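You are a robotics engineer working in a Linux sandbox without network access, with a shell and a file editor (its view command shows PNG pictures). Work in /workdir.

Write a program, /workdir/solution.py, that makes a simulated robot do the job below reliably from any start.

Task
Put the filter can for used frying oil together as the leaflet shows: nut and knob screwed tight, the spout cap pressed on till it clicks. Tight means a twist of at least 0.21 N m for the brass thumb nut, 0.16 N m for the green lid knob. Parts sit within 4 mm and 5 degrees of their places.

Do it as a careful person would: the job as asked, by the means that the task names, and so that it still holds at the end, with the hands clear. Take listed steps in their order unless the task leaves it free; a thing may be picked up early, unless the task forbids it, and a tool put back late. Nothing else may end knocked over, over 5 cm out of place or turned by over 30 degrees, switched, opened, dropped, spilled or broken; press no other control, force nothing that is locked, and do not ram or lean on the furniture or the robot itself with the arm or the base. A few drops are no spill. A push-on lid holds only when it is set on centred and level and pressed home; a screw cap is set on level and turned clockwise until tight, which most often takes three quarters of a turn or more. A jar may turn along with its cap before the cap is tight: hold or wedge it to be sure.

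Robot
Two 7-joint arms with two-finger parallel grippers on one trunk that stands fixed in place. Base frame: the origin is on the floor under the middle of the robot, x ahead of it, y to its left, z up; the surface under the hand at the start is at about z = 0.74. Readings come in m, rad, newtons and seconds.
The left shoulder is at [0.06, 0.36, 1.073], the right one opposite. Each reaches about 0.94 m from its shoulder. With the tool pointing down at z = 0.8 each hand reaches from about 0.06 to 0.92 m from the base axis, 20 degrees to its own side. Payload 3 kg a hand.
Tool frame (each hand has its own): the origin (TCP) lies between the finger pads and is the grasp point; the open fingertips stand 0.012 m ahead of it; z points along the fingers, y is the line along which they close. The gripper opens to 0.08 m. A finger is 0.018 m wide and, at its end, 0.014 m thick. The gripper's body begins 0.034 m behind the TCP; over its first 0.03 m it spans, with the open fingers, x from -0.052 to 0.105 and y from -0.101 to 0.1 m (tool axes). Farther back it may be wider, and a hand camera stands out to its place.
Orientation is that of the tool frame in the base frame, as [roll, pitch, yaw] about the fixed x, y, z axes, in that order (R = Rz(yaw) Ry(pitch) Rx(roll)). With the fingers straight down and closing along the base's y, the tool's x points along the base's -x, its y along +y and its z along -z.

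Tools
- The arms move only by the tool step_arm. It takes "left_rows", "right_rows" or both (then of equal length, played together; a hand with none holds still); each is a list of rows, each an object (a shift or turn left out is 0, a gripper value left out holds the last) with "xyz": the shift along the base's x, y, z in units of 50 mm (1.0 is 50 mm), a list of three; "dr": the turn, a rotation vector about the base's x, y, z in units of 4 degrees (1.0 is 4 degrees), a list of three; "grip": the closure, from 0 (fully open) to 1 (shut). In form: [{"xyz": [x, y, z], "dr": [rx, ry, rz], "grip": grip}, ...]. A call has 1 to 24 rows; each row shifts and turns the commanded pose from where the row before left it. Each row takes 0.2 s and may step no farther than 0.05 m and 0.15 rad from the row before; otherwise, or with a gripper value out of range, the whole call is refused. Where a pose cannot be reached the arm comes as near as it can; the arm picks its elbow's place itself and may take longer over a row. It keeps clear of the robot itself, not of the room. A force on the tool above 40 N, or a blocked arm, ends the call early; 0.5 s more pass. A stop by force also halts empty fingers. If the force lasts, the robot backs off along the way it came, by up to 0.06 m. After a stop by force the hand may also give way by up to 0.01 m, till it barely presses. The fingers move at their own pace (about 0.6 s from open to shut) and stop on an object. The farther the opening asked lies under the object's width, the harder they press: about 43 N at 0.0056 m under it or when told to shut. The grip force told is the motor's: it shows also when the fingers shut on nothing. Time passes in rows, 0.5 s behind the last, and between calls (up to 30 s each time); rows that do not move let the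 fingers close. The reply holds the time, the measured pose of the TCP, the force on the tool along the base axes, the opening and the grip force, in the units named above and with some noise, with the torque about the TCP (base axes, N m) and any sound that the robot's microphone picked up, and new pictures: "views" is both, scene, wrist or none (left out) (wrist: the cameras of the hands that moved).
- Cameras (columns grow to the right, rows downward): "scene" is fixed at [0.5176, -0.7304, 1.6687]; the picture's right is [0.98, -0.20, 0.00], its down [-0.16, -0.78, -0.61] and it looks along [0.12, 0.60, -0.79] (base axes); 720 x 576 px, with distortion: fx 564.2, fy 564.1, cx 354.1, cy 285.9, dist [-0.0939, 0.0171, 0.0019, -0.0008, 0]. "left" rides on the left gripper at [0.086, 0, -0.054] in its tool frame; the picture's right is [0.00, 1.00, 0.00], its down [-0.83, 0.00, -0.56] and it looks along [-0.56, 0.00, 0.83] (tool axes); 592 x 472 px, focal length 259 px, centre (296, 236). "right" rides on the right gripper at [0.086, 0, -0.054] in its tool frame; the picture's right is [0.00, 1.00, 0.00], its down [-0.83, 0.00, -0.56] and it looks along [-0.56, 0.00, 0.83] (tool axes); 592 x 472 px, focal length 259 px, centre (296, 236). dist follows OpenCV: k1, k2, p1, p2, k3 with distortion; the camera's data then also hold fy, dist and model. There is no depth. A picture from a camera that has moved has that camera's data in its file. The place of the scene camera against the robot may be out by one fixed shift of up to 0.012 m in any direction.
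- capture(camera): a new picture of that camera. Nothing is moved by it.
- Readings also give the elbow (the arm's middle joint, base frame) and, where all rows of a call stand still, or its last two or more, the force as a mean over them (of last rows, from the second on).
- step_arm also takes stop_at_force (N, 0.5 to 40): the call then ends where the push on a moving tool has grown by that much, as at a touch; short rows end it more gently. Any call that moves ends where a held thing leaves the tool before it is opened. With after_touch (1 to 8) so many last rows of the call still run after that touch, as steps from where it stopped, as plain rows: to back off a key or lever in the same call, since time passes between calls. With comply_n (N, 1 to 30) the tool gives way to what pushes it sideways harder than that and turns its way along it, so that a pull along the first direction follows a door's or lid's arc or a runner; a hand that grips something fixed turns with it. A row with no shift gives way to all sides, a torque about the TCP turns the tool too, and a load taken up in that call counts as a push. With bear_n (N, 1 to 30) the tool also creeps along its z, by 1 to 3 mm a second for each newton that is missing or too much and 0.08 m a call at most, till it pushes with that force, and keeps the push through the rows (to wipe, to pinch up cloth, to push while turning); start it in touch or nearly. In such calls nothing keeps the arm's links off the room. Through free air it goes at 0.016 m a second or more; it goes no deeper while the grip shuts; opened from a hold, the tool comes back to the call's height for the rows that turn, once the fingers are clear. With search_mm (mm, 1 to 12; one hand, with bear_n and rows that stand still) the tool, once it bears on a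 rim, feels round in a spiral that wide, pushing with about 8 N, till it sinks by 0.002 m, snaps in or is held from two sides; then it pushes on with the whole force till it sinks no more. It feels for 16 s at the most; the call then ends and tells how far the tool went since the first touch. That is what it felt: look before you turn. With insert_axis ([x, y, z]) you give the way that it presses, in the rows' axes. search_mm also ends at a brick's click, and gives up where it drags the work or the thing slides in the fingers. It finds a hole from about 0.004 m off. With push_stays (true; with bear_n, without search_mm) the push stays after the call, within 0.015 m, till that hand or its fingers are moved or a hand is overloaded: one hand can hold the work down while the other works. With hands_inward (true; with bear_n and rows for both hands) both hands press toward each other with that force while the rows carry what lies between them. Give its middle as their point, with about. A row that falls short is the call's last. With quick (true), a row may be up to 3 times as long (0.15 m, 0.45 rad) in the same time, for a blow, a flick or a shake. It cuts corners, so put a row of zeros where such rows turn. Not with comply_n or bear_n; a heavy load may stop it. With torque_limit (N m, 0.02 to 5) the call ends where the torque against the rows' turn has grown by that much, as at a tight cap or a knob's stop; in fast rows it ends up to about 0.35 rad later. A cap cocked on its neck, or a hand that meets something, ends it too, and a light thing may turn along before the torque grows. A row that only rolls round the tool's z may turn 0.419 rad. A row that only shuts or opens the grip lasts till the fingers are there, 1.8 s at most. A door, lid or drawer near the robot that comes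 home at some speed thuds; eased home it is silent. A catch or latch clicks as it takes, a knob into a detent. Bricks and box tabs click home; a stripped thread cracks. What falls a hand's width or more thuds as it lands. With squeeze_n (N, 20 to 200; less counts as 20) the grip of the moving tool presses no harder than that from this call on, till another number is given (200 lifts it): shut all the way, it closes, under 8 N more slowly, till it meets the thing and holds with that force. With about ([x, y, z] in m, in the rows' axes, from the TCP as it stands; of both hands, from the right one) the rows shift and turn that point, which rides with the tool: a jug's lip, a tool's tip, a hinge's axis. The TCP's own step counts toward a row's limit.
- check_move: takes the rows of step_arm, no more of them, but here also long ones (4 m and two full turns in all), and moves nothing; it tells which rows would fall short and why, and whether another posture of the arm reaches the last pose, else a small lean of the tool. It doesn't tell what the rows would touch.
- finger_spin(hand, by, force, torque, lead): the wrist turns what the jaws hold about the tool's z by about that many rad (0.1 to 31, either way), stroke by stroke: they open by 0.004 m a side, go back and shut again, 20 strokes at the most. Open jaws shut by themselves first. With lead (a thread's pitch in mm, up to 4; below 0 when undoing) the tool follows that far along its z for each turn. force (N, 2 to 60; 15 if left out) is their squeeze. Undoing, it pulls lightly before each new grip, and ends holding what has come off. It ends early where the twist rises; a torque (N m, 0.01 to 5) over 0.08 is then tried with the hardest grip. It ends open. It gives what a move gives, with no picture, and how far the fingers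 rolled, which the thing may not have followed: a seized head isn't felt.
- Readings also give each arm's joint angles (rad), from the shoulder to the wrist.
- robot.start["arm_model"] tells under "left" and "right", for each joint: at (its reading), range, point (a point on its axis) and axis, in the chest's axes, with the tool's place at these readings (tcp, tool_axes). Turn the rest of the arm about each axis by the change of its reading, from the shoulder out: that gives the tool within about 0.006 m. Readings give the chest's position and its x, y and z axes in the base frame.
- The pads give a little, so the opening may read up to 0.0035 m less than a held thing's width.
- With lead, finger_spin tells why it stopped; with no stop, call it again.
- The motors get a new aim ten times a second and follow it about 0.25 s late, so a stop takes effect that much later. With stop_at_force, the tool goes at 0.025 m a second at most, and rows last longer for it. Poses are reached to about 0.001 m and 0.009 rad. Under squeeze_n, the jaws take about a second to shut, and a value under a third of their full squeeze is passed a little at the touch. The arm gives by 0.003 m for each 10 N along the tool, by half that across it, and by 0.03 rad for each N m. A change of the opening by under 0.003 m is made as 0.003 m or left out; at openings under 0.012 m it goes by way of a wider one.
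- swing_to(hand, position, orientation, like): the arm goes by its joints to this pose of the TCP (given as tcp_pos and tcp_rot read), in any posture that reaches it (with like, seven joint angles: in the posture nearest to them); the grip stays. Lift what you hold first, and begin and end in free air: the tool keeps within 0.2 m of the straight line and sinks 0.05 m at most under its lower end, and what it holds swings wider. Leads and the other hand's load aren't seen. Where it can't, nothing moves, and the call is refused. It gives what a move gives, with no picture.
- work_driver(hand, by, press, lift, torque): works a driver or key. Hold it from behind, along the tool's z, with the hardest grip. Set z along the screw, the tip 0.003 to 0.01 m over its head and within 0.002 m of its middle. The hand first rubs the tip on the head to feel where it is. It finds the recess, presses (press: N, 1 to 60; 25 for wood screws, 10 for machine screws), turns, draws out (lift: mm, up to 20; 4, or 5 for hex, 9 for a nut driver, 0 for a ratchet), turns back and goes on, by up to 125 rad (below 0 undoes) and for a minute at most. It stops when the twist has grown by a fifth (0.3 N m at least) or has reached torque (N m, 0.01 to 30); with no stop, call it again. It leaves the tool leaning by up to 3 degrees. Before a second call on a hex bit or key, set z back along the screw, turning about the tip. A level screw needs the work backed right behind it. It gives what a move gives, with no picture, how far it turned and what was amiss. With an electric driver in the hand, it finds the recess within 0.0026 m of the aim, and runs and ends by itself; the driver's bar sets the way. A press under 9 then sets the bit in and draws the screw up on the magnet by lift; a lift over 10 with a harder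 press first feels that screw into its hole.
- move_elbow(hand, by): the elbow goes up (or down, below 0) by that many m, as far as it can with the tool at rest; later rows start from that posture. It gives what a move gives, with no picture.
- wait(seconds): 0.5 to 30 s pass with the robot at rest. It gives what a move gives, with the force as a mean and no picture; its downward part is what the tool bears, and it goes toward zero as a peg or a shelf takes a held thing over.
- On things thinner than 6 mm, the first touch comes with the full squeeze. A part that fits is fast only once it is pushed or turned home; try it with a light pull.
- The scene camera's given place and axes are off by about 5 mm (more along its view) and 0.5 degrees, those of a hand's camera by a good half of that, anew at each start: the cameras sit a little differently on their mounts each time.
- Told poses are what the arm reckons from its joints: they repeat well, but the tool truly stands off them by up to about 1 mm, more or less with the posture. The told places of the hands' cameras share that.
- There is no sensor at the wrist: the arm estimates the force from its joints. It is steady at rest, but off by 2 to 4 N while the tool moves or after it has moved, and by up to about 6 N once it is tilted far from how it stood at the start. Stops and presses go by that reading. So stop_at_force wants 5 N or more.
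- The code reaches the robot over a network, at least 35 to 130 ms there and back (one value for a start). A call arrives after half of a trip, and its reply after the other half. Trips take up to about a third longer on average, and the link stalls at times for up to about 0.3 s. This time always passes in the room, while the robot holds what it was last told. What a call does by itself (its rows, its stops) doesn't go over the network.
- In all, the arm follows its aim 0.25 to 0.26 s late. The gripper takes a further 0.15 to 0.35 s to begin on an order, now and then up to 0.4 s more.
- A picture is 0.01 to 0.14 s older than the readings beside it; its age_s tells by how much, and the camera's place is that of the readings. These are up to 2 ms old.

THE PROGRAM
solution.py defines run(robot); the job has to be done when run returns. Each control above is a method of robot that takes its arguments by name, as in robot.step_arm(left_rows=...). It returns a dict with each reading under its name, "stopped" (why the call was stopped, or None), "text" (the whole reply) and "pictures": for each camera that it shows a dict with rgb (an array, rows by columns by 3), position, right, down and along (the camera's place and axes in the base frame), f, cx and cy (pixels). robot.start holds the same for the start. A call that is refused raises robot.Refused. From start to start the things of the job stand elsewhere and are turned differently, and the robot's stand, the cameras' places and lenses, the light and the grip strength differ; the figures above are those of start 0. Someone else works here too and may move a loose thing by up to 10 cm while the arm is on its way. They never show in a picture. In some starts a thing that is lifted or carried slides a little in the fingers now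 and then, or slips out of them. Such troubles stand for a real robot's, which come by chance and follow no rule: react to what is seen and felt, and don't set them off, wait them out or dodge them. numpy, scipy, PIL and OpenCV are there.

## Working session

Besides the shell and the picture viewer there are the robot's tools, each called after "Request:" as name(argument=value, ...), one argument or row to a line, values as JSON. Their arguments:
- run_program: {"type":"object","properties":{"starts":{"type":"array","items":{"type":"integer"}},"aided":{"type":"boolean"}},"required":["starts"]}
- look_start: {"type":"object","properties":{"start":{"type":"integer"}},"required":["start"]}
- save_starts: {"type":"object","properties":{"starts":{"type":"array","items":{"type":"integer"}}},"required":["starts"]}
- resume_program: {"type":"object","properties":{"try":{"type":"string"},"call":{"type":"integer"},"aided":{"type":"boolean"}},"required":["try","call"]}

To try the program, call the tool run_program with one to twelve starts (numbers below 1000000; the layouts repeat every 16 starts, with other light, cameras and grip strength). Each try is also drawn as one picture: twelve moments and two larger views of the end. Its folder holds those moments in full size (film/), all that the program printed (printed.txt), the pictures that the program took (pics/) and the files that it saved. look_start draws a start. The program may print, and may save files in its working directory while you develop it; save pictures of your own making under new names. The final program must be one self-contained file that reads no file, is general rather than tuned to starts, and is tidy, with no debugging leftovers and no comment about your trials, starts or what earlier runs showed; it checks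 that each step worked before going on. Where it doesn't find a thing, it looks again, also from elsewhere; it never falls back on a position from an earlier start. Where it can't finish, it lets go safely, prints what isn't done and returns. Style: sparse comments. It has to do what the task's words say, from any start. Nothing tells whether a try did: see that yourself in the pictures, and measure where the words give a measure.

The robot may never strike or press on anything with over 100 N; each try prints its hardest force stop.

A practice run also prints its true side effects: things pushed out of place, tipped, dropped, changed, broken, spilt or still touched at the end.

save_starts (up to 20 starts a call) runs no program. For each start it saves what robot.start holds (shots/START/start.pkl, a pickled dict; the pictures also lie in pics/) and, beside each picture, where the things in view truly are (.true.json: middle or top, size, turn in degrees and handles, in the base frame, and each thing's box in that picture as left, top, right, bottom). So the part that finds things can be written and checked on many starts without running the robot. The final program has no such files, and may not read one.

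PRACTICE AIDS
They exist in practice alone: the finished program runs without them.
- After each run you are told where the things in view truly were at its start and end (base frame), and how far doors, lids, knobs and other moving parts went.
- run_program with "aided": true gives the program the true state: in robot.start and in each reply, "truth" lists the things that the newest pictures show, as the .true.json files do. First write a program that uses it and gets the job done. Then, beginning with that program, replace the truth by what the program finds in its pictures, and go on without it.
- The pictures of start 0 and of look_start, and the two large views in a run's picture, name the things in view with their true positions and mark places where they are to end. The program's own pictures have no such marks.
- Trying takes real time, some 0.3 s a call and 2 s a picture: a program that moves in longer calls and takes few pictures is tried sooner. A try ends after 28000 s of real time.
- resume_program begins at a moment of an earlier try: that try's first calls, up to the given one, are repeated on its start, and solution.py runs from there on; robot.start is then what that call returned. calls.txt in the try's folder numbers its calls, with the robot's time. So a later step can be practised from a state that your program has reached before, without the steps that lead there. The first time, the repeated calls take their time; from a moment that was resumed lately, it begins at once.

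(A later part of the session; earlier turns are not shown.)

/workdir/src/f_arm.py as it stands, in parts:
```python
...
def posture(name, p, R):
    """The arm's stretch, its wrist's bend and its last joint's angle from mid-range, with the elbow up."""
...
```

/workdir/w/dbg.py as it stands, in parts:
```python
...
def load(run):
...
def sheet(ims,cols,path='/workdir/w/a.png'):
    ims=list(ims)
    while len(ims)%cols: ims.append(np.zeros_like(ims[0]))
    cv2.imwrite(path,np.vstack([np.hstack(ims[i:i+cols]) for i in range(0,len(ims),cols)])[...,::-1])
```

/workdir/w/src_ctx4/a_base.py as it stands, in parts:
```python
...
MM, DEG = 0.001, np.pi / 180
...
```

Request:
run_program(
  starts=[0,1,2,4,6,9,11,13],
  aided=true,
)

```text
start 0: the program ran to its end; ended at 1492 s after 771 calls; force stops 0; side effects: none; picture: runs/027_start0/film.png
truly, at the start (base frame, m): cream oil can middle [0.743, -0.071, 0.795], turned -77.0 degrees; filter bowl middle [0.904, 0.17, 0.788], turned -109.0 degrees; filter cartridge middle [0.54, -0.184, 0.754], turned -167.0 degrees; mesh sieve middle [0.819, -0.338, 0.761], turned 89.0 degrees; oil can lid middle [0.594, 0.2, 0.764], turned 18.0 degrees; brass thumb nut middle [0.621, -0.39, 0.757], turned 89.0 degrees; green lid knob middle [0.489, -0.324, 0.755], turned 9.0 degrees; spout cap middle [0.883, -0.121, 0.749], turned 72.0 degrees; purple drying board middle [0.741, -0.337, 0.744], turned -91.0 degrees; green drying board middle [0.76, 0.162, 0.744], turned -90.0 degrees
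truly, at the end (base frame, m): cream oil can middle [0.725, -0.002, 0.795], turned -80.0 degrees; filter bowl middle [0.726, 0.001, 0.86], turned 14.0 degrees; mesh sieve middle [0.727, 0.002, 0.889], turned 16.0 degrees; oil can lid middle [0.728, 0.002, 0.914], turned 70.0 degrees; green lid knob middle [0.728, 0.002, 0.937], turned -119.0 degrees; spout cap middle [0.883, -0.121, 0.749], turned 72.0 degrees
bowl: the bowl slipped out of the fingers
cap: the can had to be moved for the cap
cap: the can had to be moved for the cap
cap: stopped in row 1 (right hand): the arm was blocked (forearm on something outside); the commanded pose is now the measured one
cap: the cap is not where it was
cap: the cap is not where it was
cap: the cap is not where it was
cap: neither hand can take the cap
cap: neither hand can take the cap
Not done: cap

start 1: the program ran to its end; ended at 627 s after 343 calls; force stops 1, the hardest at 40 N; side effects: none; picture: runs/027_start1/film.png
truly, at the start (base frame, m): cream oil can middle [0.664, 0.018, 0.795], turned -87.0 degrees; filter bowl middle [0.754, 0.272, 0.788], turned 95.0 degrees; filter cartridge middle [0.486, -0.157, 0.759], turned 34.0 degrees; mesh sieve middle [0.731, -0.246, 0.761], turned 87.0 degrees; oil can lid middle [0.459, 0.267, 0.764], turned -162.0 degrees; brass thumb nut middle [0.531, -0.291, 0.757], turned 87.0 degrees; green lid knob middle [0.622, -0.242, 0.763], turned -51.0 degrees; spout cap middle [0.792, -0.019, 0.749], turned 157.0 degrees; green drying board middle [0.63, 0.268, 0.744], turned -95.0 degrees; purple drying board middle [0.653, -0.242, 0.744], turned -93.0 degrees
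truly, at the end (base frame, m): cream oil can middle [0.664, 0.019, 0.795], turned -88.0 degrees; filter bowl middle [0.665, 0.021, 0.86], turned -97.0 degrees; filter cartridge middle [0.665, 0.021, 0.838], turned -117.0 degrees; mesh sieve middle [0.665, 0.02, 0.889], turned 87.0 degrees; oil can lid middle [0.46, 0.0, 0.758], turned -143.0 degrees; brass thumb nut middle [0.665, 0.021, 0.861], turned 45.0 degrees; green lid knob middle [0.622, -0.242, 0.763], turned -51.0 degrees; spout cap middle [0.792, -0.019, 0.749], turned 157.0 degrees; green drying board middle [0.63, 0.268, 0.744], turned -95.0 degrees
cartridge: the cartridge is not where it was
lid: the right hand has no clear way
lid: the right hand has no clear way
lid: the right hand has no clear way
lid: the right hand has no clear way
lid: the right hand has no clear way
lid: the right hand has no clear way
lid: the right hand has no clear way
lid: the right hand has no clear way
Not done: lid, knob, cap

start 2: the program ran to its end; ended at 1287 s after 672 calls; force stops 0; side effects: none; picture: runs/027_start2/film.png
truly, at the start (base frame, m): cream oil can middle [0.669, -0.076, 0.795], turned -85.0 degrees; filter bowl middle [0.759, 0.202, 0.788], turned -112.0 degrees; filter cartridge middle [0.439, -0.206, 0.754], turned 158.0 degrees; mesh sieve middle [0.716, -0.453, 0.76], turned -121.0 degrees; oil can lid middle [0.531, 0.16, 0.766], turned -167.0 degrees; brass thumb nut middle [0.527, -0.391, 0.757], turned 89.0 degrees; green lid knob middle [0.5, -0.461, 0.755], turned -8.0 degrees; spout cap middle [0.565, -0.226, 0.751], turned -9.0 degrees; green drying board middle [0.674, 0.154, 0.744], turned -89.0 degrees; purple drying board middle [0.649, -0.339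, 0.744], turned -91.0 degrees
truly, at the end (base frame, m): cream oil can middle [0.705, -0.046, 0.795], turned -87.0 degrees; filter bowl middle [0.707, -0.046, 0.86], turned -88.0 degrees; mesh sieve middle [0.705, -0.045, 0.889], turned -150.0 degrees; oil can lid middle [0.705, -0.045, 0.914], turned -81.0 degrees; green lid knob middle [0.705, -0.045, 0.937], turned -23.0 degrees; spout cap middle [0.699, 0.06, 0.845], turned -40.0 degrees; purple drying board middle [0.649, -0.339, 0.744], turned -91.0 degrees
cap: the can had to be moved for the cap
The can is put together.

start 4: the program ran to its end; ended at 1036 s after 582 calls; force stops 0; side effects: none; picture: runs/027_start4/film.png
truly, at the start (base frame, m): cream oil can middle [0.661, -0.034, 0.795], turned -87.0 degrees; filter bowl middle [0.773, 0.249, 0.788], turned 44.0 degrees; filter cartridge middle [0.494, -0.078, 0.754], turned 89.0 degrees; mesh sieve middle [0.73, -0.366, 0.761], turned 3.0 degrees; oil can lid middle [0.52, 0.208, 0.766], turned 164.0 degrees; brass thumb nut middle [0.535, -0.333, 0.757], turned 90.0 degrees; green lid knob middle [0.577, -0.451, 0.755], turned 129.0 degrees; spout cap middle [0.564, -0.1, 0.749], turned -159.0 degrees; green drying board middle [0.626, 0.215, 0.744], turned -89.0 degrees; purple drying board middle [0.655, -0.278, 0.744], turned -90.0 degrees; filter can leaflet middle [0.924, -0.316, 0.873], turned -92.0 degrees
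truly, at the end (base frame, m): cream oil can middle [0.662, -0.034, 0.795], turned -87.0 degrees; filter bowl middle [0.663, -0.034, 0.86], turned -159.0 degrees; mesh sieve middle [0.661, -0.032, 0.889], turned -31.0 degrees; oil can lid middle [0.661, -0.032, 0.914], turned -112.0 degrees; green lid knob middle [0.661, -0.032, 0.937], turned 78.0 degrees; spout cap middle [0.656, 0.072, 0.845], turned 96.0 degrees; purple drying board middle [0.655, -0.278, 0.744], turned -90.0 degrees
knob: the knob is not where it was
The can is put together.

start 6: the program ran to its end; ended at 610 s after 292 calls; force stops 0; side effects: none; picture: runs/027_start6/film.png
truly, at the start (base frame, m): cream oil can middle [0.707, 0.076, 0.795], turned -90.0 degrees; filter bowl middle [0.838, 0.295, 0.788], turned 173.0 degrees; filter cartridge middle [0.415, -0.203, 0.754], turned -138.0 degrees; mesh sieve middle [0.757, -0.266, 0.761], turned 0.0 degrees; oil can lid middle [0.554, 0.215, 0.763], turned -88.0 degrees; brass thumb nut middle [0.585, -0.233, 0.757], turned 90.0 degrees; green lid knob middle [0.736, -0.146, 0.763], turned -145.0 degrees; spout cap middle [0.542, 0.029, 0.749], turned -106.0 degrees; green drying board middle [0.711, 0.319, 0.744], turned -92.0 degrees; purple drying board middle [0.705, -0.178, 0.744], turned -90.0 degrees
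truly, at the end (base frame, m): cream oil can middle [0.707, 0.075, 0.795], turned -90.0 degrees; filter bowl middle [0.707, 0.076, 0.86], turned 172.0 degrees; filter cartridge middle [0.707, 0.076, 0.838], turned -135.0 degrees; mesh sieve middle [0.757, -0.266, 0.761], turned 0.0 degrees; oil can lid middle [0.554, 0.215, 0.763], turned -88.0 degrees; brass thumb nut middle [0.585, -0.233, 0.757], turned 90.0 degrees; green lid knob middle [0.736, -0.146, 0.763], turned -145.0 degrees; spout cap middle [0.542, 0.029, 0.749], turned -106.0 degrees
cartridge: the cartridge is not where it was
cartridge: the cartridge slipped out of the fingers
cartridge: the cartridge is not where it was
cartridge: the cartridge is not where it was
cartridge: the cartridge is not where it was
cartridge: the cartridge is not where it was
cartridge: the cartridge is not where it was
cartridge: the cartridge is not where it was
Not done: cartridge, nut, sieve, lid, knob, cap

start 9: the program ran to its end; ended at 953 s after 520 calls; force stops 0; side effects: none; picture: runs/027_start9/film.png
truly, at the start (base frame, m): cream oil can middle [0.65, -0.013, 0.795], turned -87.0 degrees; filter bowl middle [0.683, 0.314, 0.788], turned 26.0 degrees; filter cartridge middle [0.791, -0.014, 0.754], turned 20.0 degrees; mesh sieve middle [0.728, -0.343, 0.761], turned 3.0 degrees; oil can lid middle [0.495, 0.159, 0.763], turned -90.0 degrees; brass thumb nut middle [0.517, -0.341, 0.757], turned 96.0 degrees; green lid knob middle [0.511, -0.286, 0.763], turned -105.0 degrees; spout cap middle [0.761, -0.083, 0.749], turned 163.0 degrees; green drying board middle [0.67, 0.236, 0.744], turned -82.0 degrees; purple drying board middle [0.631, -0.273, 0.744], turned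 -84.0 degrees
truly, at the end (base frame, m): cream oil can middle [0.618, -0.072, 0.795], turned -86.0 degrees; filter bowl middle [0.619, -0.071, 0.86], turned -20.0 degrees; mesh sieve middle [0.62, -0.072, 0.889], turned 33.0 degrees; oil can lid middle [0.62, -0.072, 0.914], turned -115.0 degrees; green lid knob middle [0.511, -0.286, 0.763], turned -105.0 degrees; spout cap middle [0.761, -0.083, 0.749], turned 163.0 degrees; purple drying board middle [0.631, -0.273, 0.744], turned -84.0 degrees
cartridge: the can had to be moved for the cartridge
lid: the lid slipped out of the fingers
knob: the left hand has no clear way
knob: the left hand has no clear way
knob: the left hand has no clear way
knob: the left hand has no clear way
knob: the left hand has no clear way
knob: the left hand has no clear way
knob: the left hand has no clear way
knob: the left hand has no clear way
Not done: knob, cap

start 11: the program ran to its end; ended at 934 s after 471 calls; force stops 0; side effects: none; picture: runs/027_start11/film.png
truly, at the start (base frame, m): cream oil can middle [0.648, -0.068, 0.795], turned -89.0 degrees; filter bowl middle [0.752, 0.233, 0.788], turned -30.0 degrees; filter cartridge middle [0.787, -0.022, 0.754], turned -105.0 degrees; mesh sieve middle [0.696, -0.291, 0.761], turned -179.0 degrees; oil can lid middle [0.481, 0.095, 0.763], turned -22.0 degrees; brass thumb nut middle [0.528, -0.386, 0.757], turned 91.0 degrees; green lid knob middle [0.45, -0.194, 0.755], turned 3.0 degrees; spout cap middle [0.529, -0.041, 0.749], turned -5.0 degrees; purple drying board middle [0.648, -0.329, 0.744], turned -89.0 degrees; green drying board middle [0.647, 0.168, 0.744], turned -83.0 degrees; filter can leaflet middle [0.93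, -0.348, 0.873], turned -90.0 degrees
truly, at the end (base frame, m): cream oil can middle [0.615, -0.099, 0.795], turned -89.0 degrees; filter bowl middle [0.615, -0.098, 0.86], turned -62.0 degrees; filter cartridge middle [0.615, -0.097, 0.838], turned -97.0 degrees; mesh sieve middle [0.696, -0.291, 0.761], turned -179.0 degrees; oil can lid middle [0.481, 0.095, 0.763], turned -22.0 degrees; brass thumb nut middle [0.428, -0.103, 0.749], turned -173.0 degrees; green lid knob middle [0.45, -0.194, 0.755], turned 3.0 degrees; spout cap middle [0.529, -0.041, 0.749], turned -5.0 degrees; purple drying board middle [0.648, -0.329, 0.744], turned -89.0 degrees
cartridge: the can had to be moved for the cartridge
cartridge: the cartridge slipped out of the fingers
nut: the nut slipped out of the fingers
nut: the nut slipped out of the fingers
nut: the nut is not where it was
nut: the nut is not where it was
nut: the nut is not where it was
nut: the nut is not where it was
nut: the nut is not where it was
nut: the nut is not where it was
Not done: nut, sieve, lid, knob, cap

start 13: the program ran to its end; ended at 945 s after 503 calls; force stops 0; side effects: none; picture: runs/027_start13/film.png
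truly, at the start (base frame, m): cream oil can middle [0.703, 0.077, 0.795], turned -90.0 degrees; filter bowl middle [0.914, 0.147, 0.78], turned -60.0 degrees; filter cartridge middle [0.459, -0.109, 0.754], turned 2.0 degrees; mesh sieve middle [0.783, -0.178, 0.761], turned 90.0 degrees; oil can lid middle [0.609, 0.325, 0.766], turned 146.0 degrees; brass thumb nut middle [0.585, -0.233, 0.757], turned 90.0 degrees; green lid knob middle [0.564, -0.299, 0.755], turned -117.0 degrees; spout cap middle [0.699, -0.057, 0.751], turned -177.0 degrees; purple drying board middle [0.705, -0.178, 0.744], turned -90.0 degrees; green drying board middle [0.709, 0.304, 0.744], turned -90.0 degrees
truly, at the end (base frame, m): cream oil can middle [0.704, 0.078, 0.795], turned -91.0 degrees; filter bowl middle [0.706, 0.08, 0.86], turned 46.0 degrees; filter cartridge middle [0.706, 0.081, 0.838], turned -9.0 degrees; mesh sieve middle [0.704, -0.103, 0.769], turned 87.0 degrees; oil can lid middle [0.609, 0.325, 0.766], turned 146.0 degrees; brass thumb nut middle [0.706, 0.08, 0.861], turned -165.0 degrees; green lid knob middle [0.564, -0.299, 0.755], turned -117.0 degrees; spout cap middle [0.697, -0.053, 0.751], turned -175.0 degrees
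sieve: the sieve slipped out of the fingers
sieve: the sieve is not where it was
sieve: the sieve is not where it was
sieve: the sieve is not where it was
sieve: the sieve is not where it was
sieve: the sieve is not where it was
sieve: the sieve is not where it was
sieve: the sieve is not where it was
Not done: sieve, lid, knob, cap
```

```bash
cd /workdir && for s in 0 1; do echo "== $s"; grep -E '!!|STOP|>>|MOVED|shift|elbow|clasp|END|strokes|MAKE|plan ' runs/027_start$s/dbg.txt | cut -c1-210 | uniq -f4 | head -60; done
```

```text
== 0
[31 c20 v6 r36]   plan left lean -10 cost 3.9
[54 c26 v8 r48]   plan left lean -10 cost 4.1
[77 c44 v11 r63] STOP stopped in row 5 (left hand): the held thing left the tool; the commanded pose is now the measured one
[77 c44 v11 r63] !! Lost the bowl slipped out of the fingers ['put_in', 'travel', 'follow', 'step'] op 3.3
[111 c64 v17 r88]   plan left lean 0 cost 0.1
[185 c104 v25 r141]   plan right lean 0 cost 2.6
[259 c145 v33 r201]   plan right lean 0 cost 1.8
[331 c185 v39 r262]   elbow right [ 337.2 -281.  1227.1]
[529 c289 v39 r430]   strokes L-0.02 L-0.01 L-0.06 L-0.01 L-0.03 L0.01 L0.01 L0.00 L0.18 s0.12 s0.27 s0.30
[537 c293 v41 r436]   plan right lean 0 cost 1.3
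[602 c334 v49 r485]   plan right lean -5 cost 0.3
[615 c340 v50 r494]   elbow right [ 294.1 -219.9 1253. ]
[616 c341 v51 r495]   plan right lean -5 cost 0.4
[667 c373 v57 r542]   plan right lean 20 cost 1.3
[727 c404 v62 r587]   plan right lean 0 cost 1.7
[904 c503 v68 r769]   strokes L-0.03 L-0.02 L0.07 L0.06 L0.15 s0.18 s0.25 s0.27
[912 c507 v70 r776] MAKE_ROOM CAP
[912 c507 v70 r791]   shift [-35.  30.   0.]
[960 c523 v72 r816]   clasp 14.1
[966 c526 v72 r823] !! Lost the can had to be moved for the cap ['fit_part', 'pick', 'plan'] op 14.1
[978 c531 v72 r829]   MOVED can [0.743, -0.071, 0.795] -> [0.714, -0.041, 0.795] tilt 0 yaw -79.0 -81.0
[1004 c547 v78 r849] MAKE_ROOM CAP
[1004 c547 v78 r859]   shift [ 0. 30.  0.]
[1033 c554 v80 r874]   elbow right [ 295.  -369.  1300.2]
[1051 c566 v80 r884]   clasp 14.1
[1057 c569 v80 r891] !! Lost the can had to be moved for the cap ['fit_part', 'pick', 'plan'] op 14.1
[1068 c574 v80 r898]   MOVED can [0.714, -0.041, 0.795] -> [0.717, -0.011, 0.795] tilt 0 yaw -81.0 -84.0
[1094 c590 v86 r921]   plan right lean -30 cost 6.0
[1139 c605 v90 r950]   plan right lean -25 cost 5.8
[1156 c614 v91 r965]   >> the right forearm leant on something, up to 33 N
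[1156 c614 v91 r965]   >> hardest press of base, trunk or arm so far: 31 N
[1157 c615 v91 r967] STOP stopped in row 1 (right hand): the arm was blocked (forearm on something outside); the commanded pose is now the measured one
[1157 c615 v91 r967]   >> the right forearm leant on something, up to 45 N
[1157 c615 v91 r967]   >> hardest press of base, trunk or arm so far: 44 N
[1157 c615 v91 r967] !! Lost stopped in row 1 (right hand): the arm was blocked (forearm on something outside); the commanded pose is now the measured one ['pick', 'close_in', 'move', 'follow'] op 14.1
[1160 c616 v91 r970]   >> the right forearm leant on something, up to 7 N
[1160 c616 v91 r970]   >> hardest press of base, trunk or arm so far: 44 N
[1170 c621 v91 r976]   MOVED can [0.717, -0.011, 0.795] -> [0.725, -0.002, 0.795] tilt 0 yaw -84.0 -80.0
[1173 c622 v92 r978]   >> hardest press of base, trunk or arm so far: 44 N
[1196 c637 v97 r1002]   plan right lean -22 cost 7.9
[1206 c638 v97 r1010]   >> hardest press of base, trunk or arm so far: 44 N
[1219 c643 v98 r1019]   elbow left [ 305.9  293.9 1278.1]
[1220 c644 v98 r1021]   >> hardest press of base, trunk or arm so far: 44 N
[1248 c653 v100 r1040]   elbow right [ 160.  -303.  1378.9]
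[1248 c654 v100 r1040]   >> hardest press of base, trunk or arm so far: 44 N
[1248 c654 v101 r1041] !! Lost the cap is not where it was ['fit_part', 'pick', 'measure_loose'] op 14.1
[1255 c655 v101 r1044]   >> hardest press of base, trunk or arm so far: 44 N
[1259 c657 v101 r1046]   elbow right [  39.1 -422.9 1393. ]
[1262 c658 v101 r1047]   >> hardest press of base, trunk or arm so far: 44 N
[1288 c675 v106 r1063]   elbow right [  33.  -437.9 1388.9]
[1289 c676 v106 r1064]   >> hardest press of base, trunk or arm so far: 44 N
[1290 c677 v107 r1069]   plan left lean -25 cost 3.2
[1296 c678 v107 r1072]   >> hardest press of base, trunk or arm so far: 44 N
[1298 c679 v107 r1073]   elbow right [  41.  -411.2 1395.1]
[1299 c680 v107 r1073]   >> hardest press of base, trunk or arm so far: 44 N
[1328 c690 v110 r1090]   elbow left [ 149.   272.1 1374.9]
[1329 c691 v110 r1091]   >> hardest press of base, trunk or arm so far: 44 N
[1329 c691 v111 r1091] !! Lost the cap is not where it was ['fit_part', 'pick', 'measure_loose'] op 14.1
[1335 c692 v111 r1094]   >> hardest press of base, trunk or arm so far: 44 N
[1364 c710 v116 r1110]   elbow right [  30.9 -433.  1390.2]
== 1
[31 c20 v6 r38]   plan left lean 0 cost 0.0
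[102 c59 v14 r91]   plan left lean 0 cost 1.4
[124 c69 v16 r105]   MOVED cartridge [0.486, -0.157, 0.759] -> [0.446, -0.109, 0.754] tilt 0 yaw 34.0 43.0
[124 c69 v17 r106] !! Lost the cartridge is not where it was ['pick', 'measure_loose', 'check_seen'] op 2.2
[157 c89 v23 r131]   plan left lean 0 cost 1.3
[182 c96 v24 r143]   elbow left [ 258.   238.  1301.8]
[183 c97 v25 r146]   plan left lean 0 cost 1.3
[236 c132 v31 r194]   plan right lean 0 cost 4.4
[255 c139 v33 r207]   plan right lean 0 cost 4.5
[310 c166 v37 r258]   elbow right [ 308.1 -249.1 1254. ]
[428 c221 v37 r358]   elbow right [ 322.1 -268.  1246.1]
[484 c253 v37 r417] STOP stopped in row 9 (right hand): the force on the tool passed its limit at 40 N (the readings are from after the stop); the commanded pose is now the me
[498 c265 v37 r430]   strokes L-0.02 L0.00 L-0.05 L-0.01 L-0.02 L-0.02 L-0.01 L0.02 L0.11 s0.28 s0.00 s0.32
[506 c269 v39 r435]   plan right lean 0 cost 1.3
[570 c312 v47 r480]   plan right lean 0 cost 0.1
[582 c318 v49 r488]   plan right lean 0 cost 0.0
[607 c335 v52 r509] !! Trouble the right hand has no clear way ['persist', 'fit_part', 'put_in', 'travel'] op 25.3
[627 c343 v52 r526] END bowl [ 1.   0.7 -0. ] 0 | cartridge [ 1.   0.7 -0. ] 0 | nut [ 1.   0.7 -0. ] 0 | sieve [ 1.  -0.3 -0.5] 0 | lid [-205.   246.7 -116.5] 6 | knob [ -42.  -262.3 -174. ] 0 | cap [ 131.7 -1
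```

```bash
cd /workdir && for s in 6 9 11 13; do echo "== $s"; grep -E -B2 -A4 'left the tool' runs/027_start$s/dbg.txt | cut -c1-250 ; done
```

```text
== 6
[214 c121 v29 r165]   load hold [-0.   0.  16.7] 0.2 seen [ 0.3  0.2 17.6] -0.1 true [-0.6 -0.7 17. ] tilt 0.2/0 q 0.58 op 55.7 F 34.9
[214 c121 v29 r165]   level bowl [708.   76.3 819.1] err [ 1.   0.5 -0.9] tilt 0.2/0 q [0.82]
[220 c126 v29 r170] STOP stopped in row 1 (left hand): the held thing left the tool; the commanded pose is now the measured one
[220 c126 v29 r170] !! Lost the cartridge slipped out of the fingers ['lower', 'move', 'follow', 'step'] op 55.1
[220 c126 v29 r170] SURVEY CARTRIDGE
[251 c145 v35 r190]   spout 94 90.0
[251 c145 v35 r196]    bowl err [2.2 1.  0. ] tilt 0.0/0 | sieve err [ 2.1  0.  -0. ] tilt 1.5/0 | lid err [ 2.3  1.  -2. ] tilt 4.9/4 | cartridge err [-458.9  -52.7  -67.7] tilt 105.5/0 | knob err [ 1.7  0.5 -0. ] tilt 0.0/0 | nut err [ 1.7  0.  -0.
== 9
[835 c447 v67 r715]   load hold [-0.1 -0.  11.4] -0.1 seen [-0.1 -0.  11.4] -0.1 true [ 0.4 -0.4  9.8] tilt 4.6/5 q 0.66 op 25.1 F 30.2
[835 c447 v67 r715] PUT_IN RIGHT
[837 c448 v67 r716] STOP stopped in row 5 (right hand): the held thing left the tool; the commanded pose is now the measured one
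[837 c448 v67 r716] !! Lost the lid slipped out of the fingers ['put_in', 'travel', 'follow', 'step'] op 25.1
[837 c448 v67 r716] SURVEY LID
[872 c469 v73 r736]   spout 90 94.0
[872 c469 v73 r739]    sieve err [-0.3  1.8  0.5] tilt 0.0/0 | lid err [ 1.2  0.4 -2.2] tilt 5.4/5 | knob err [ 0.5  1.3 -0. ] tilt 0.0/0 | cap err [1.1 0.5 0. ] tilt 0.0/0
== 11
[240 c125 v27 r194] PUT_IN LEFT
[240 c125 v27 r194] PUT_DOWN LEFT
[243 c126 v27 r197] STOP stopped in row 12 (left hand): the held thing left the tool; the commanded pose is now the measured one
[243 c126 v27 r197]   >> heard: thud
[243 c126 v27 r197] !! Lost the cartridge slipped out of the fingers ['put_down', 'travel', 'follow', 'step'] op 55.1
[243 c126 v27 r197] SURVEY CARTRIDGE
[275 c145 v33 r219]   spout 88 91.0
--
[394 c210 v46 r298] PUT_IN RIGHT
[394 c210 v46 r298] PUT_DOWN RIGHT
[396 c211 v46 r300] STOP stopped in row 7 (right hand): the held thing left the tool; the commanded pose is now the measured one
[396 c211 v46 r300] !! Lost the nut slipped out of the fingers ['put_down', 'travel', 'follow', 'step'] op 29.4
[396 c211 v46 r300] SURVEY NUT
[429 c231 v52 r317]   spout 88 91.0
[429 c231 v52 r322]    bowl err [-0. -0.  0.] tilt 0.0/0 | sieve err [0.5 1.2 0.4] tilt 1.2/0 | lid err [ 0.8  0.1 -0.9] tilt 5.1/5 | knob err [ 1.1  1.2 -0. ] tilt 0.0/0 | nut err [0.4 0.2 0. ] tilt 0.0/0 | cap err [1.5 0.4 0. ] tilt 0.0/0
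--
[532 c285 v62 r393]   load hold [0.5 0.  7.6] 0.2 seen [-0.3 -0.1  8.2] 0.3 true [-0.6  0.6  7.4] tilt 0.4/0 q 0.78 op 29.4 F 34.0
[532 c285 v62 r393] PUT_IN LEFT
[534 c286 v62 r394] STOP stopped in row 4 (left hand): the held thing left the tool; the commanded pose is now the measured one
[534 c286 v62 r394] !! Lost the nut slipped out of the fingers ['put_in', 'travel', 'follow', 'step'] op 29.4
[534 c286 v62 r394] SURVEY NUT
[566 c305 v68 r412]   spout 90 91.0
[566 c305 v68 r417]    bowl err [0.6 0.5 0. ] tilt 0.0/0 | sieve err [ 1.   1.1 -0.2] tilt 1.2/0 | lid err [ 0.8  0.4 -1.4] tilt 4.8/5 | knob err [ 1.1  1.3 -0. ] tilt 0.0/0 | nut err [ 0.5 -0.  -0. ] tilt 0.0/180 | cap err [ 1.4  1.  -0. ] tilt 0.0/
== 13
[547 c304 v40 r450]   load hold [ -0.4 -56.9  18.1] 0.0 seen [ -0.4 -56.9  18.1] 0.0 true [ -1.  -56.6  18.7] tilt 0.5/0 q 0.72 op 3.4 F 28.7
[547 c304 v40 r450] PUT_IN RIGHT
[550 c305 v40 r452] STOP stopped in row 8 (right hand): the held thing left the tool; the commanded pose is now the measured one
[550 c305 v40 r452]   >> heard: thud
[550 c305 v40 r452] !! Lost the sieve slipped out of the fingers ['put_in', 'travel', 'follow', 'step'] op 3.4
[550 c305 v40 r452] SURVEY SIEVE
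[583 c325 v46 r472]   spout 92 89.0
```

```bash
cd /workdir && sed -n '/slipped/,$p' runs/027_start13/dbg.txt | cut -c1-330 | head -16; sed -n '/slipped/,$p' runs/027_start6/dbg.txt | cut -c1-420 | head -12;  grep -B6 -A3 'is not where' runs/027_start6/dbg.txt | cut -c1-200 | head -12; grep -B6 -A3 'is not where' runs/027_start4/dbg.txt | cut -c1-200 | head -12; cd w; cat > t.py <<'EOF'
from dbg import *
V,d=load('027_start13'); a=[V[i].rgb for i in (45,47,48)]
V,d=load('027_start11'); print([ (i,e['tag']) for i,e in enumerate(d['log'])][66:74]); a+=[V[i].rgb for i in (67,68,69)]
sheet([x[::-1,::-1] for x in a],3)
EOF
python t.py
```

```text
[550 c305 v40 r452] !! Lost the sieve slipped out of the fingers ['put_in', 'travel', 'follow', 'step'] op 3.4
[550 c305 v40 r452] SURVEY SIEVE
[583 c325 v46 r472]   spout 92 89.0
[583 c325 v46 r477]    bowl err [-0.  -0.2  0. ] tilt 0.0/0 | sieve err [ 1.4 -1.9 -7.5] tilt 0.4/8 | lid err [ 0.7 -0.7 -0.2] tilt 1.6/0 | knob err [-0.3  0.5 -0. ] tilt 0.0/0
[583 c325 v46 r477] PICK SIEVE
[583 c325 v46 r477]   plan right lean 0 cost 1.3
[601 c331 v48 r488] !! Lost the sieve is not where it was ['fit_part', 'pick', 'measure_loose'] op 3.4
[601 c331 v48 r488] SURVEY SIEVE
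[637 c352 v54 r513]   spout 92 89.0
[637 c352 v54 r517]    bowl err [ 0.5 -0.8  0. ] tilt 0.0/0 | sieve err [ 0.4 -0.9 -5.6] tilt 1.8/8 | lid err [ 1.  -0.7 -0.5] tilt 1.8/0 | knob err [-0.7  0.1 -0. ] tilt 0.0/0
[637 c352 v54 r517] PICK SIEVE
[637 c352 v54 r517]   plan left lean 0 cost 1.2
[668 c362 v56 r535] !! Lost the sieve is not where it was ['fit_part', 'pick', 'measure_loose'] op 3.4
[668 c362 v56 r535] SURVEY SIEVE
[702 c382 v62 r555]   spout 92 89.0
[702 c382 v62 r559]    bowl err [ 0.5 -0.4  0. ] tilt 0.0/0 | sieve err [ 0.3 -0.9 -6.6] tilt 1.0/8 | lid err [ 0.7 -0.5  0. ] tilt 1.5/0 | knob err [-1.1  0.1 -0. ] tilt 0.0/0 | cap err [-454.8 -311.5   -0.1] tilt 75.0/88
[220 c126 v29 r170] !! Lost the cartridge slipped out of the fingers ['lower', 'move', 'follow', 'step'] op 55.1
[220 c126 v29 r170] SURVEY CARTRIDGE
[251 c145 v35 r190]   spout 94 90.0
[251 c145 v35 r196]    bowl err [2.2 1.  0. ] tilt 0.0/0 | sieve err [ 2.1  0.  -0. ] tilt 1.5/0 | lid err [ 2.3  1.  -2. ] tilt 4.9/4 | cartridge err [-458.9  -52.7  -67.7] tilt 105.5/0 | knob err [ 1.7  0.5 -0. ] tilt 0.0/0 | nut err [ 1.7  0.  -0. ] tilt 0.0/0 | cap err [ 1.9  0.6 -0.1] tilt 0.0/0
[251 c145 v35 r196] PICK CARTRIDGE
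[251 c145 v35 r207]   plan right lean 68 cost 9.7
[283 c151 v37 r224] !! Lost the cartridge is not where it was ['fit_part', 'pick', 'measure_loose'] op 55.1
[283 c151 v37 r224] SURVEY CARTRIDGE
[320 c172 v43 r244]   spout 94 90.0
[320 c172 v43 r252]    bowl err [2.3 1.2 0. ] tilt 0.0/0 | sieve err [ 2.3  0.2 -0.2] tilt 1.4/0 | lid err [ 2.8  0.9 -2. ] tilt 5.6/4 | cartridge err [-428.    20.4   15.4] tilt 94.0/0 | knob err [ 2.   0.6 -0. ] tilt 0.0/0 | nut err [ 1.8  0.4 -0. ] tilt 0.0/0 | cap err [ 2.3  0.8 -0. ] tilt 0.0/0
[320 c172 v43 r252] PICK CARTRIDGE
[320 c172 v43 r255]   plan left lean -45 cost 6.7
[103 c63 v14 r87] PICK CARTRIDGE
[103 c63 v14 r87]   plan left lean 0 cost 1.3
[110 c66 v14 r90]   elbow left [ 242.   205.9 1296.1]
[120 c70 v16 r97]   loose err [ 1.1 -0.3  0. ] tilt 0.0/0 q [0.77, 0.78]
[120 c70 v16 r97]   plan left lean 0 cost 1.3
[128 c74 v16 r102]   MOVED cartridge [0.415, -0.203, 0.754] -> [0.46, -0.142, 0.754] tilt 0 yaw -138.0 -132.0
[128 c74 v17 r102] !! Lost the cartridge is not where it was ['pick', 'measure_loose', 'check_seen'] op 2.9
[128 c74 v17 r102] SURVEY CARTRIDGE
[161 c94 v23 r121]   spout 94 90.0
[161 c94 v23 r126]    bowl err [2.6 1.3 0. ] tilt 0.0/0 | sieve err [ 2.2  0.3 -0.5] tilt 1.4/0 | lid err [ 2.7  0.9 -2.3] tilt 5.3/4 | cartridge err [ 1.1  0.5 -0. ] tilt 0.0/0 | knob err [ 2.   0.6 
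--
[220 c126 v29 r170] !! Lost the cartridge slipped out of the fingers ['lower', 'move', 'follow', 'step'] op 55.1
[572 c331 v46 r486]   FITTED lid [ 1.1 -1.3 -0.5] 0
[572 c331 v46 r486] PICK KNOB
[572 c331 v46 r486]   plan right lean 0 cost 2.1
[589 c337 v48 r497]   loose err [ 0.4 -0.   0. ] tilt 0.0/0 q [0.64, 0.59]
[589 c337 v48 r497]   plan right lean 0 cost 2.1
[595 c341 v48 r501]   MOVED knob [0.577, -0.451, 0.755] -> [0.51, -0.444, 0.755] tilt 0 yaw 129.0 130.0
[595 c341 v49 r501] !! Lost the knob is not where it was ['pick', 'measure_loose', 'check_seen'] op 25.1
[595 c341 v49 r501] SURVEY KNOB
[628 c361 v55 r526]   spout 98 93.0
[628 c361 v55 r528]    lid err [ 0.8 -0.4  0.5] tilt 0.0/0 | knob err [ 2.2  0.9 -0. ] tilt 0.0/0 | cap err [ 1.6 -0.   0. ] tilt 0.0/0
[(66, 'survey nut'), (67, 'survey nut'), (68, 'pick nut'), (69, 'pick nut'), (70, 'pick nut'), (71, 'survey nut'), (72, 'survey nut'), (73, 'survey nut')]
```

View /workdir/w/a.png

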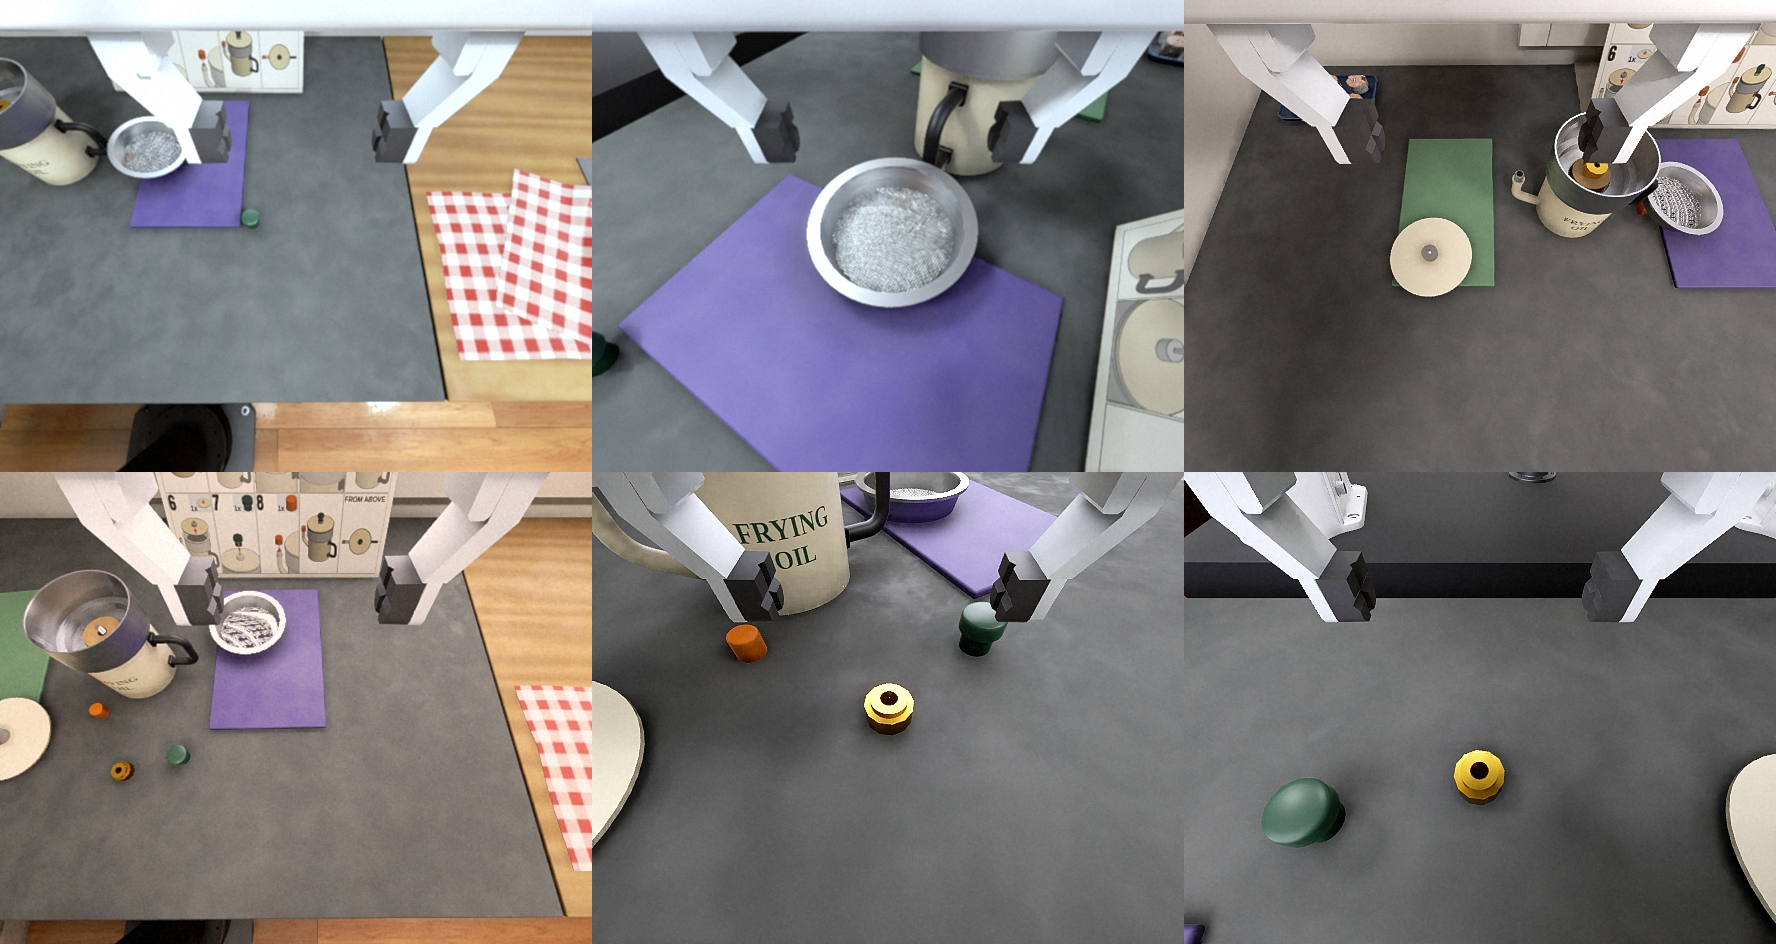

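```bash
cd /workdir/w && cat > t.py <<'EOF'
from dbg import *
np.set_printoptions(precision=3)
V,d=load('027_start1')
for t,n,tag,a in d['trace']:
    if 472<t<492: r=a['right']; print(round(t),n,r[:3],r[3:6]/DEG,'elbow',r[6:9],'j',r[9:16],r[16:19])
r=d['trace'][-12][3]; print(r['right'][:6],r['left'][:6])
V,d=load('027_start0')
for t,n,tag,a in d['trace']:
    if 1148<t<1161: r=a['right']; print(round(t),n,r[:3],r[3:6]/DEG,'elbow',r[6:9],'j',r[9:16],r[16:19], posture('right',r[:3],Rotation.from_euler('xyz',r[3:6]).as_matrix()))
import pickle
st=pickle.load(open('/workdir/shots/0/start.pkl','rb')); am=st['arm_model']['right']
print(am)
a=[V[i].rgb[::-1,::-1] for i in (88,89,90,98,99,100)]
sheet(a,3)
EOF
python t.py; grep -E 'SURVEY|err.*\|' -A0 ../runs/027_start0/dbg.txt | tail -12 | cut -c1-200; sed -n '/CENTRE/,$p' ../runs/027_start2/dbg.txt | cut -c1-250;  sed -n '/CENTRE/,$p' ../runs/027_start4/dbg.txt | cut -c1-250
```

```text
473 step_arm [0.665 0.02  0.87 ] [179.565   0.573 175.898] elbow [ 0.282 -0.201  1.252] j [ 0.656  0.738 -0.119  1.515  0.103  0.883  0.576] [-0.1 -0.7 -0.8]
474 step_arm [0.664 0.019 0.871] [179.966   0.286 175.382] elbow [ 0.282 -0.201  1.252] j [ 0.658  0.735 -0.12   1.511  0.101  0.895  0.585] [-0.6 -1.2 -1.1]
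478 step_arm [0.663 0.019 0.875] [-179.909   -0.286  -40.68 ] elbow [ 0.315 -0.256  1.249] j [ 0.286  0.759  0.347  1.506 -0.304  0.927 -1.703] [-3.1 -0.3 -0.1]
479 step_arm [0.664 0.018 0.871] [-179.909    0.115  -41.31 ] elbow [ 0.316 -0.256  1.247] j [ 0.283  0.768  0.347  1.503 -0.298  0.922 -1.698] [-3.  -1.5 -0.2]
480 step_arm [0.664 0.018 0.871] [-179.909    0.     -41.31 ] elbow [ 0.316 -0.256  1.247] j [ 0.283  0.768  0.347  1.504 -0.298  0.922 -1.698] [-0.9 -2.1 -0.2]
481 step_arm [0.664 0.018 0.871] [-179.909    0.     -41.31 ] elbow [ 0.316 -0.256  1.247] j [ 0.283  0.768  0.347  1.503 -0.298  0.923 -1.7  ] [-1.8 -2.3 -0.6]
484 step_arm [0.665 0.018 0.87 ] [180.023   0.115 -90.527] elbow [ 0.306 -0.238  1.25 ] j [ 0.401  0.749  0.197  1.503 -0.168  0.906 -0.911] [-1.2  0.3  1. ]
485 step_arm [0.665 0.018 0.87 ] [180.023   0.115 -90.527] elbow [ 0.306 -0.238  1.25 ] j [ 0.401  0.749  0.197  1.503 -0.168  0.906 -0.911] [-1.3  1.  -0.3]
486 step_arm [0.665 0.018 0.882] [180.023   0.115 -90.527] elbow [ 0.303 -0.24   1.255] j [ 0.4    0.73   0.201  1.503 -0.166  0.925 -0.913] [-2.6  0.7 -2.5]
487 step_arm [0.664 0.018 0.875] [ 179.794   -0.172 -130.52 ] elbow [ 0.296 -0.225  1.253] j [ 0.496  0.731  0.079  1.503 -0.063  0.915 -0.271] [-0.4  0.2  1.3]
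488 step_arm [0.664 0.018 0.872] [ 179.794    0.286 -130.291] elbow [ 0.297 -0.225  1.253] j [ 0.494  0.733  0.08   1.513 -0.063  0.895 -0.274] [ 0.2 -0.6  0.8]
489 step_arm [0.664 0.019 0.87 ] [-179.737   -0.172 -130.291] elbow [ 0.297 -0.223  1.251] j [ 0.503  0.738  0.075  1.504 -0.072  0.904 -0.265] [ 0.1 -0.5 -1.3]
490 step_arm [0.664 0.018 0.872] [ 179.909    0.115 -130.692] elbow [ 0.297 -0.225  1.253] j [ 0.496  0.733  0.079  1.513 -0.065  0.897 -0.267] [-1.9 -0.6 -0.3]
490 step_arm [0.663 0.019 0.87 ] [ 180.023    0.    -130.577] elbow [ 0.297 -0.224  1.252] j [ 0.499  0.735  0.077  1.511 -0.066  0.897 -0.265] [-1.2 -1.8  0. ]
[ 0.458  0.268  0.774 -3.039 -0.021 -1.368] [ 0.52   0.419  1.15  -3.136 -0.002  3.14 ]
1149 step_arm [ 0.865 -0.131  0.801] [-179.909   24.637 -150.172] elbow [ 0.38  -0.319  1.123] j [ 0.042  1.176  0.346  1.1   -0.325  0.501 -0.15 ] [1.6 2.8 0.5] (np.float64(0.683369725972892), np.float64(0.48890161247581165), np.float64(0.37328204685764543))
1150 step_arm [ 0.865 -0.131  0.801] [-179.966   24.637 -150.172] elbow [ 0.38  -0.319  1.123] j [ 0.042  1.176  0.346  1.1   -0.325  0.501 -0.15 ] [1.5 2.8 0.4] (np.float64(0.6834320012847103), np.float64(0.48952196377516), np.float64(0.37158822395701474))
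1151 step_arm [ 0.871 -0.127  0.783] [ 179.909   25.096 -150.23 ] elbow [ 0.382 -0.313  1.099] j [ 0.059  1.251  0.346  1.009 -0.319  0.508 -0.168] [-0.4  0.   0.3] (np.float64(0.6930095691494633), np.float64(0.4976055527594227), np.float64(0.37280206869447685))
1152 step_arm [ 0.872 -0.127  0.783] [ 179.909   24.981 -149.657] elbow [ 0.382 -0.312  1.095] j [ 0.059  1.262  0.351  0.99  -0.318  0.518 -0.182] [-0.4  1.   0.1] (np.float64(0.6945838478463329), np.float64(0.5099466307261241), np.float64(0.36073929363280266))
1152 step_arm [ 0.872 -0.127  0.784] [ 179.909   25.096 -150.23 ] elbow [ 0.382 -0.312  1.097] j [ 0.061  1.255  0.346  0.997 -0.318  0.517 -0.169] [0.2 1.4 0.5] (np.float64(0.693915310522872), np.float64(0.5043171636830779), np.float64(0.37523354972638545))
1153 step_arm [ 0.872 -0.126  0.783] [-179.68    24.809 -150.   ] elbow [ 0.382 -0.311  1.096] j [ 0.068  1.257  0.339  0.993 -0.321  0.518 -0.164] [ 0.   1.3 -0.2] (np.float64(0.6943766900167164), np.float64(0.506788592123561), np.float64(0.38575184770087745))
1156 step_arm [ 0.887 -0.123  0.768] [-179.622   25.726 -150.23 ] elbow [ 0.38  -0.298  1.051] j [ 0.108  1.396  0.342  0.768 -0.302  0.583 -0.202] [-2.1  2.1  1.9] (np.float64(0.7102532084027333), np.float64(0.5644778731228927), np.float64(0.40389706852890583))
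1157 step_arm [ 0.888 -0.123  0.768] [-179.909   26.012 -150.516] elbow [ 0.38  -0.298  1.05 ] j [ 0.106  1.401  0.344  0.763 -0.297  0.578 -0.204] [-0.3  2.   2.5] (np.float64(0.7109902002382483), np.float64(0.565875388432332), np.float64(0.40273485169431433))
1160 step_arm [ 0.886 -0.123  1.119] [-180.023   25.783 -150.401] elbow [ 0.365 -0.281  1.157] j [ 0.162  1.07   0.36   0.442 -0.22   1.215 -0.216] [ 2.3  0.3 -1.4] (np.float64(0.7192130837962193), np.float64(1.1777903070009665), np.float64(0.5036365286501572))
1161 step_arm [ 0.886 -0.123  1.119] [-180.023   25.783 -150.401] elbow [ 0.365 -0.281  1.157] j [ 0.162  1.068  0.36   0.442 -0.22   1.213 -0.216] [ 2.5  0.3 -1.4] (np.float64(0.719348859948203), np.float64(1.1861899706320194), np.float64(0.5042035321770606))
{'at': [-0.08604, -0.15708, 0.00646, 2.37557, 0.00105, 0.92398, -0.08063], 'range': [[-2.86234, 2.86234], [-1.72788, 1.72788], [-2.86234, 2.86234], [0.10472, 3.03687], [-2.86234, 2.86234], [-0.57596, 3.12414], [-3.64774, 2.07694]], 'point': [[0.06, -0.36, 0.0], [0.06, -0.36, 0.0], [0.0107, -0.3557, 0.3121], [0.092, -0.3622, 0.325], [0.4468, -0.3907, 0.1591], [0.4468, -0.3907, 0.1591], [0.5344, -0.3978, 0.052]], 'axis': [[0.0, 0.0, 1.0], [0.086, 0.9963, 0.0], [-0.1559, 0.0135, 0.9877], [0.0796, 0.9968, -0.001], [0.7949, -0.0641, -0.6034], [0.0802, 0.9968, -0.0002], [-0.0008, -0.0001, -1.0]], 'slides': [False, False, False, False, False, False, False], 'tcp': [0.5344, -0.3978, -0.048], 'tool_axes': [[-1.0, -0.0004, 0.0008], [-0.0004, 1.0, -0.0001], [-0.0008, -0.0001, -1.0]]}
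--
[1329 c691 v111 r1091] SURVEY CAP
--
[1366 c712 v117 r1121]    lid err [-0.5  0.9  0.5] tilt 0.0/0 | cap err [-542.8 -221.5  167.9] tilt 5.9/0
--
[1408 c727 v121 r1144] SURVEY CAP
--
[1442 c747 v127 r1164]    lid err [-0.6  0.6  0.5] tilt 0.0/0 | cap err [-671.2  568.4    2. ] tilt 71.0/0
--
[1442 c747 v127 r1166] SURVEY CAP
--
[1482 c769 v133 r1190]    lid err [-0.5  1.   0.5] tilt 0.0/0 | cap err [-671.3  567.5    2.1] tilt 71.3/0
[1231 c640 v87 r1095] CENTRE_LID KNOB
[1231 c640 v87 r1095]   plan right lean 0 cost 1.1
[1237 c642 v87 r1099]   elbow left [  41.9  417.9 1394. ]
[1250 c647 v89 r1108]   level lid [706.3 -47.2 895.3] err [-0.7 -0.1 -0.2] tilt 0.1/0 q [0.74, 0.67]
[1250 c647 v89 r1108]   level can [704.8 -45.6 739.1] err [-0.2  0.4 -0.9] tilt 0.0/0 q [0.77, 0.71]
[1250 c647 v89 r1108] REACH_SCREW KNOB
[1250 c647 v89 r1108]   plan right lean 0 cost 1.1
[1272 c666 v89 r1122]   plan right lean 0 cost 1.1
[1282 c671 v91 r1128]   level lid [704.7 -45.7 895.1] err [-0.4 -0.7 -0.4] tilt 0.3/0 q [0.73, 0.71]
[1282 c671 v91 r1128]   level can [704.9 -45.4 739.1] err [-0.   0.6 -0.9] tilt 0.1/0 q [0.72, 0.82]
[1287 c672 v91 r1131] END bowl [ 2.1 -1.3 -0. ] 0 | cartridge [ 2.1 -0.3 -0. ] 0 | nut [ 2.1 -1.3 -0. ] 0 | sieve [ 0.1 -0.3 -0.5] 0 | lid [ 0.1 -0.3 -0.5] 0 | knob [ 0.1 -0.3  0. ] 0 | cap [-0.4 -0.7 -0. ] 0 cpu 74 elbow y max 0.4399
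[988 c552 v78 r883] CENTRE_LID KNOB
[988 c552 v78 r883]   plan left lean 0 cost 1.1
[999 c557 v80 r891]   level lid [664.4 -35.1 895.4] err [ 0.4 -0.1 -0.1] tilt 0.1/0 q [0.77, 0.8]
[999 c557 v80 r891]   level can [661.9 -32.7 739.6] err [-0.2  1.2 -0.4] tilt 0.2/0 q [0.82, 0.76]
[999 c557 v80 r891] REACH_SCREW KNOB
[999 c557 v80 r891]   plan left lean 0 cost 1.1
[1021 c576 v80 r906]   plan left lean 0 cost 1.1
[1031 c581 v82 r913]   level lid [661.4 -32.4 895.6] err [ 0.4 -0.4  0.1] tilt 0.1/0 q [0.79, 0.73]
[1031 c581 v82 r913]   level can [662.  -32.9 740.3] err [-0.1  1.   0.3] tilt 0.2/0 q [0.75, 0.82]
[1036 c582 v82 r915] END bowl [ 1.1 -1.3 -0. ] 0 | cartridge [ 1.1 -0.3 -0. ] 0 | nut [ 1.1 -1.3 -0. ] 0 | sieve [-0.9  0.7 -0.5] 0 | lid [-0.9  0.7 -0.5] 0 | knob [-0.9  0.7  0. ] 0 | cap [-0.4 -0.7 -0. ] 0 cpu 34 elbow y max 0.4379
```

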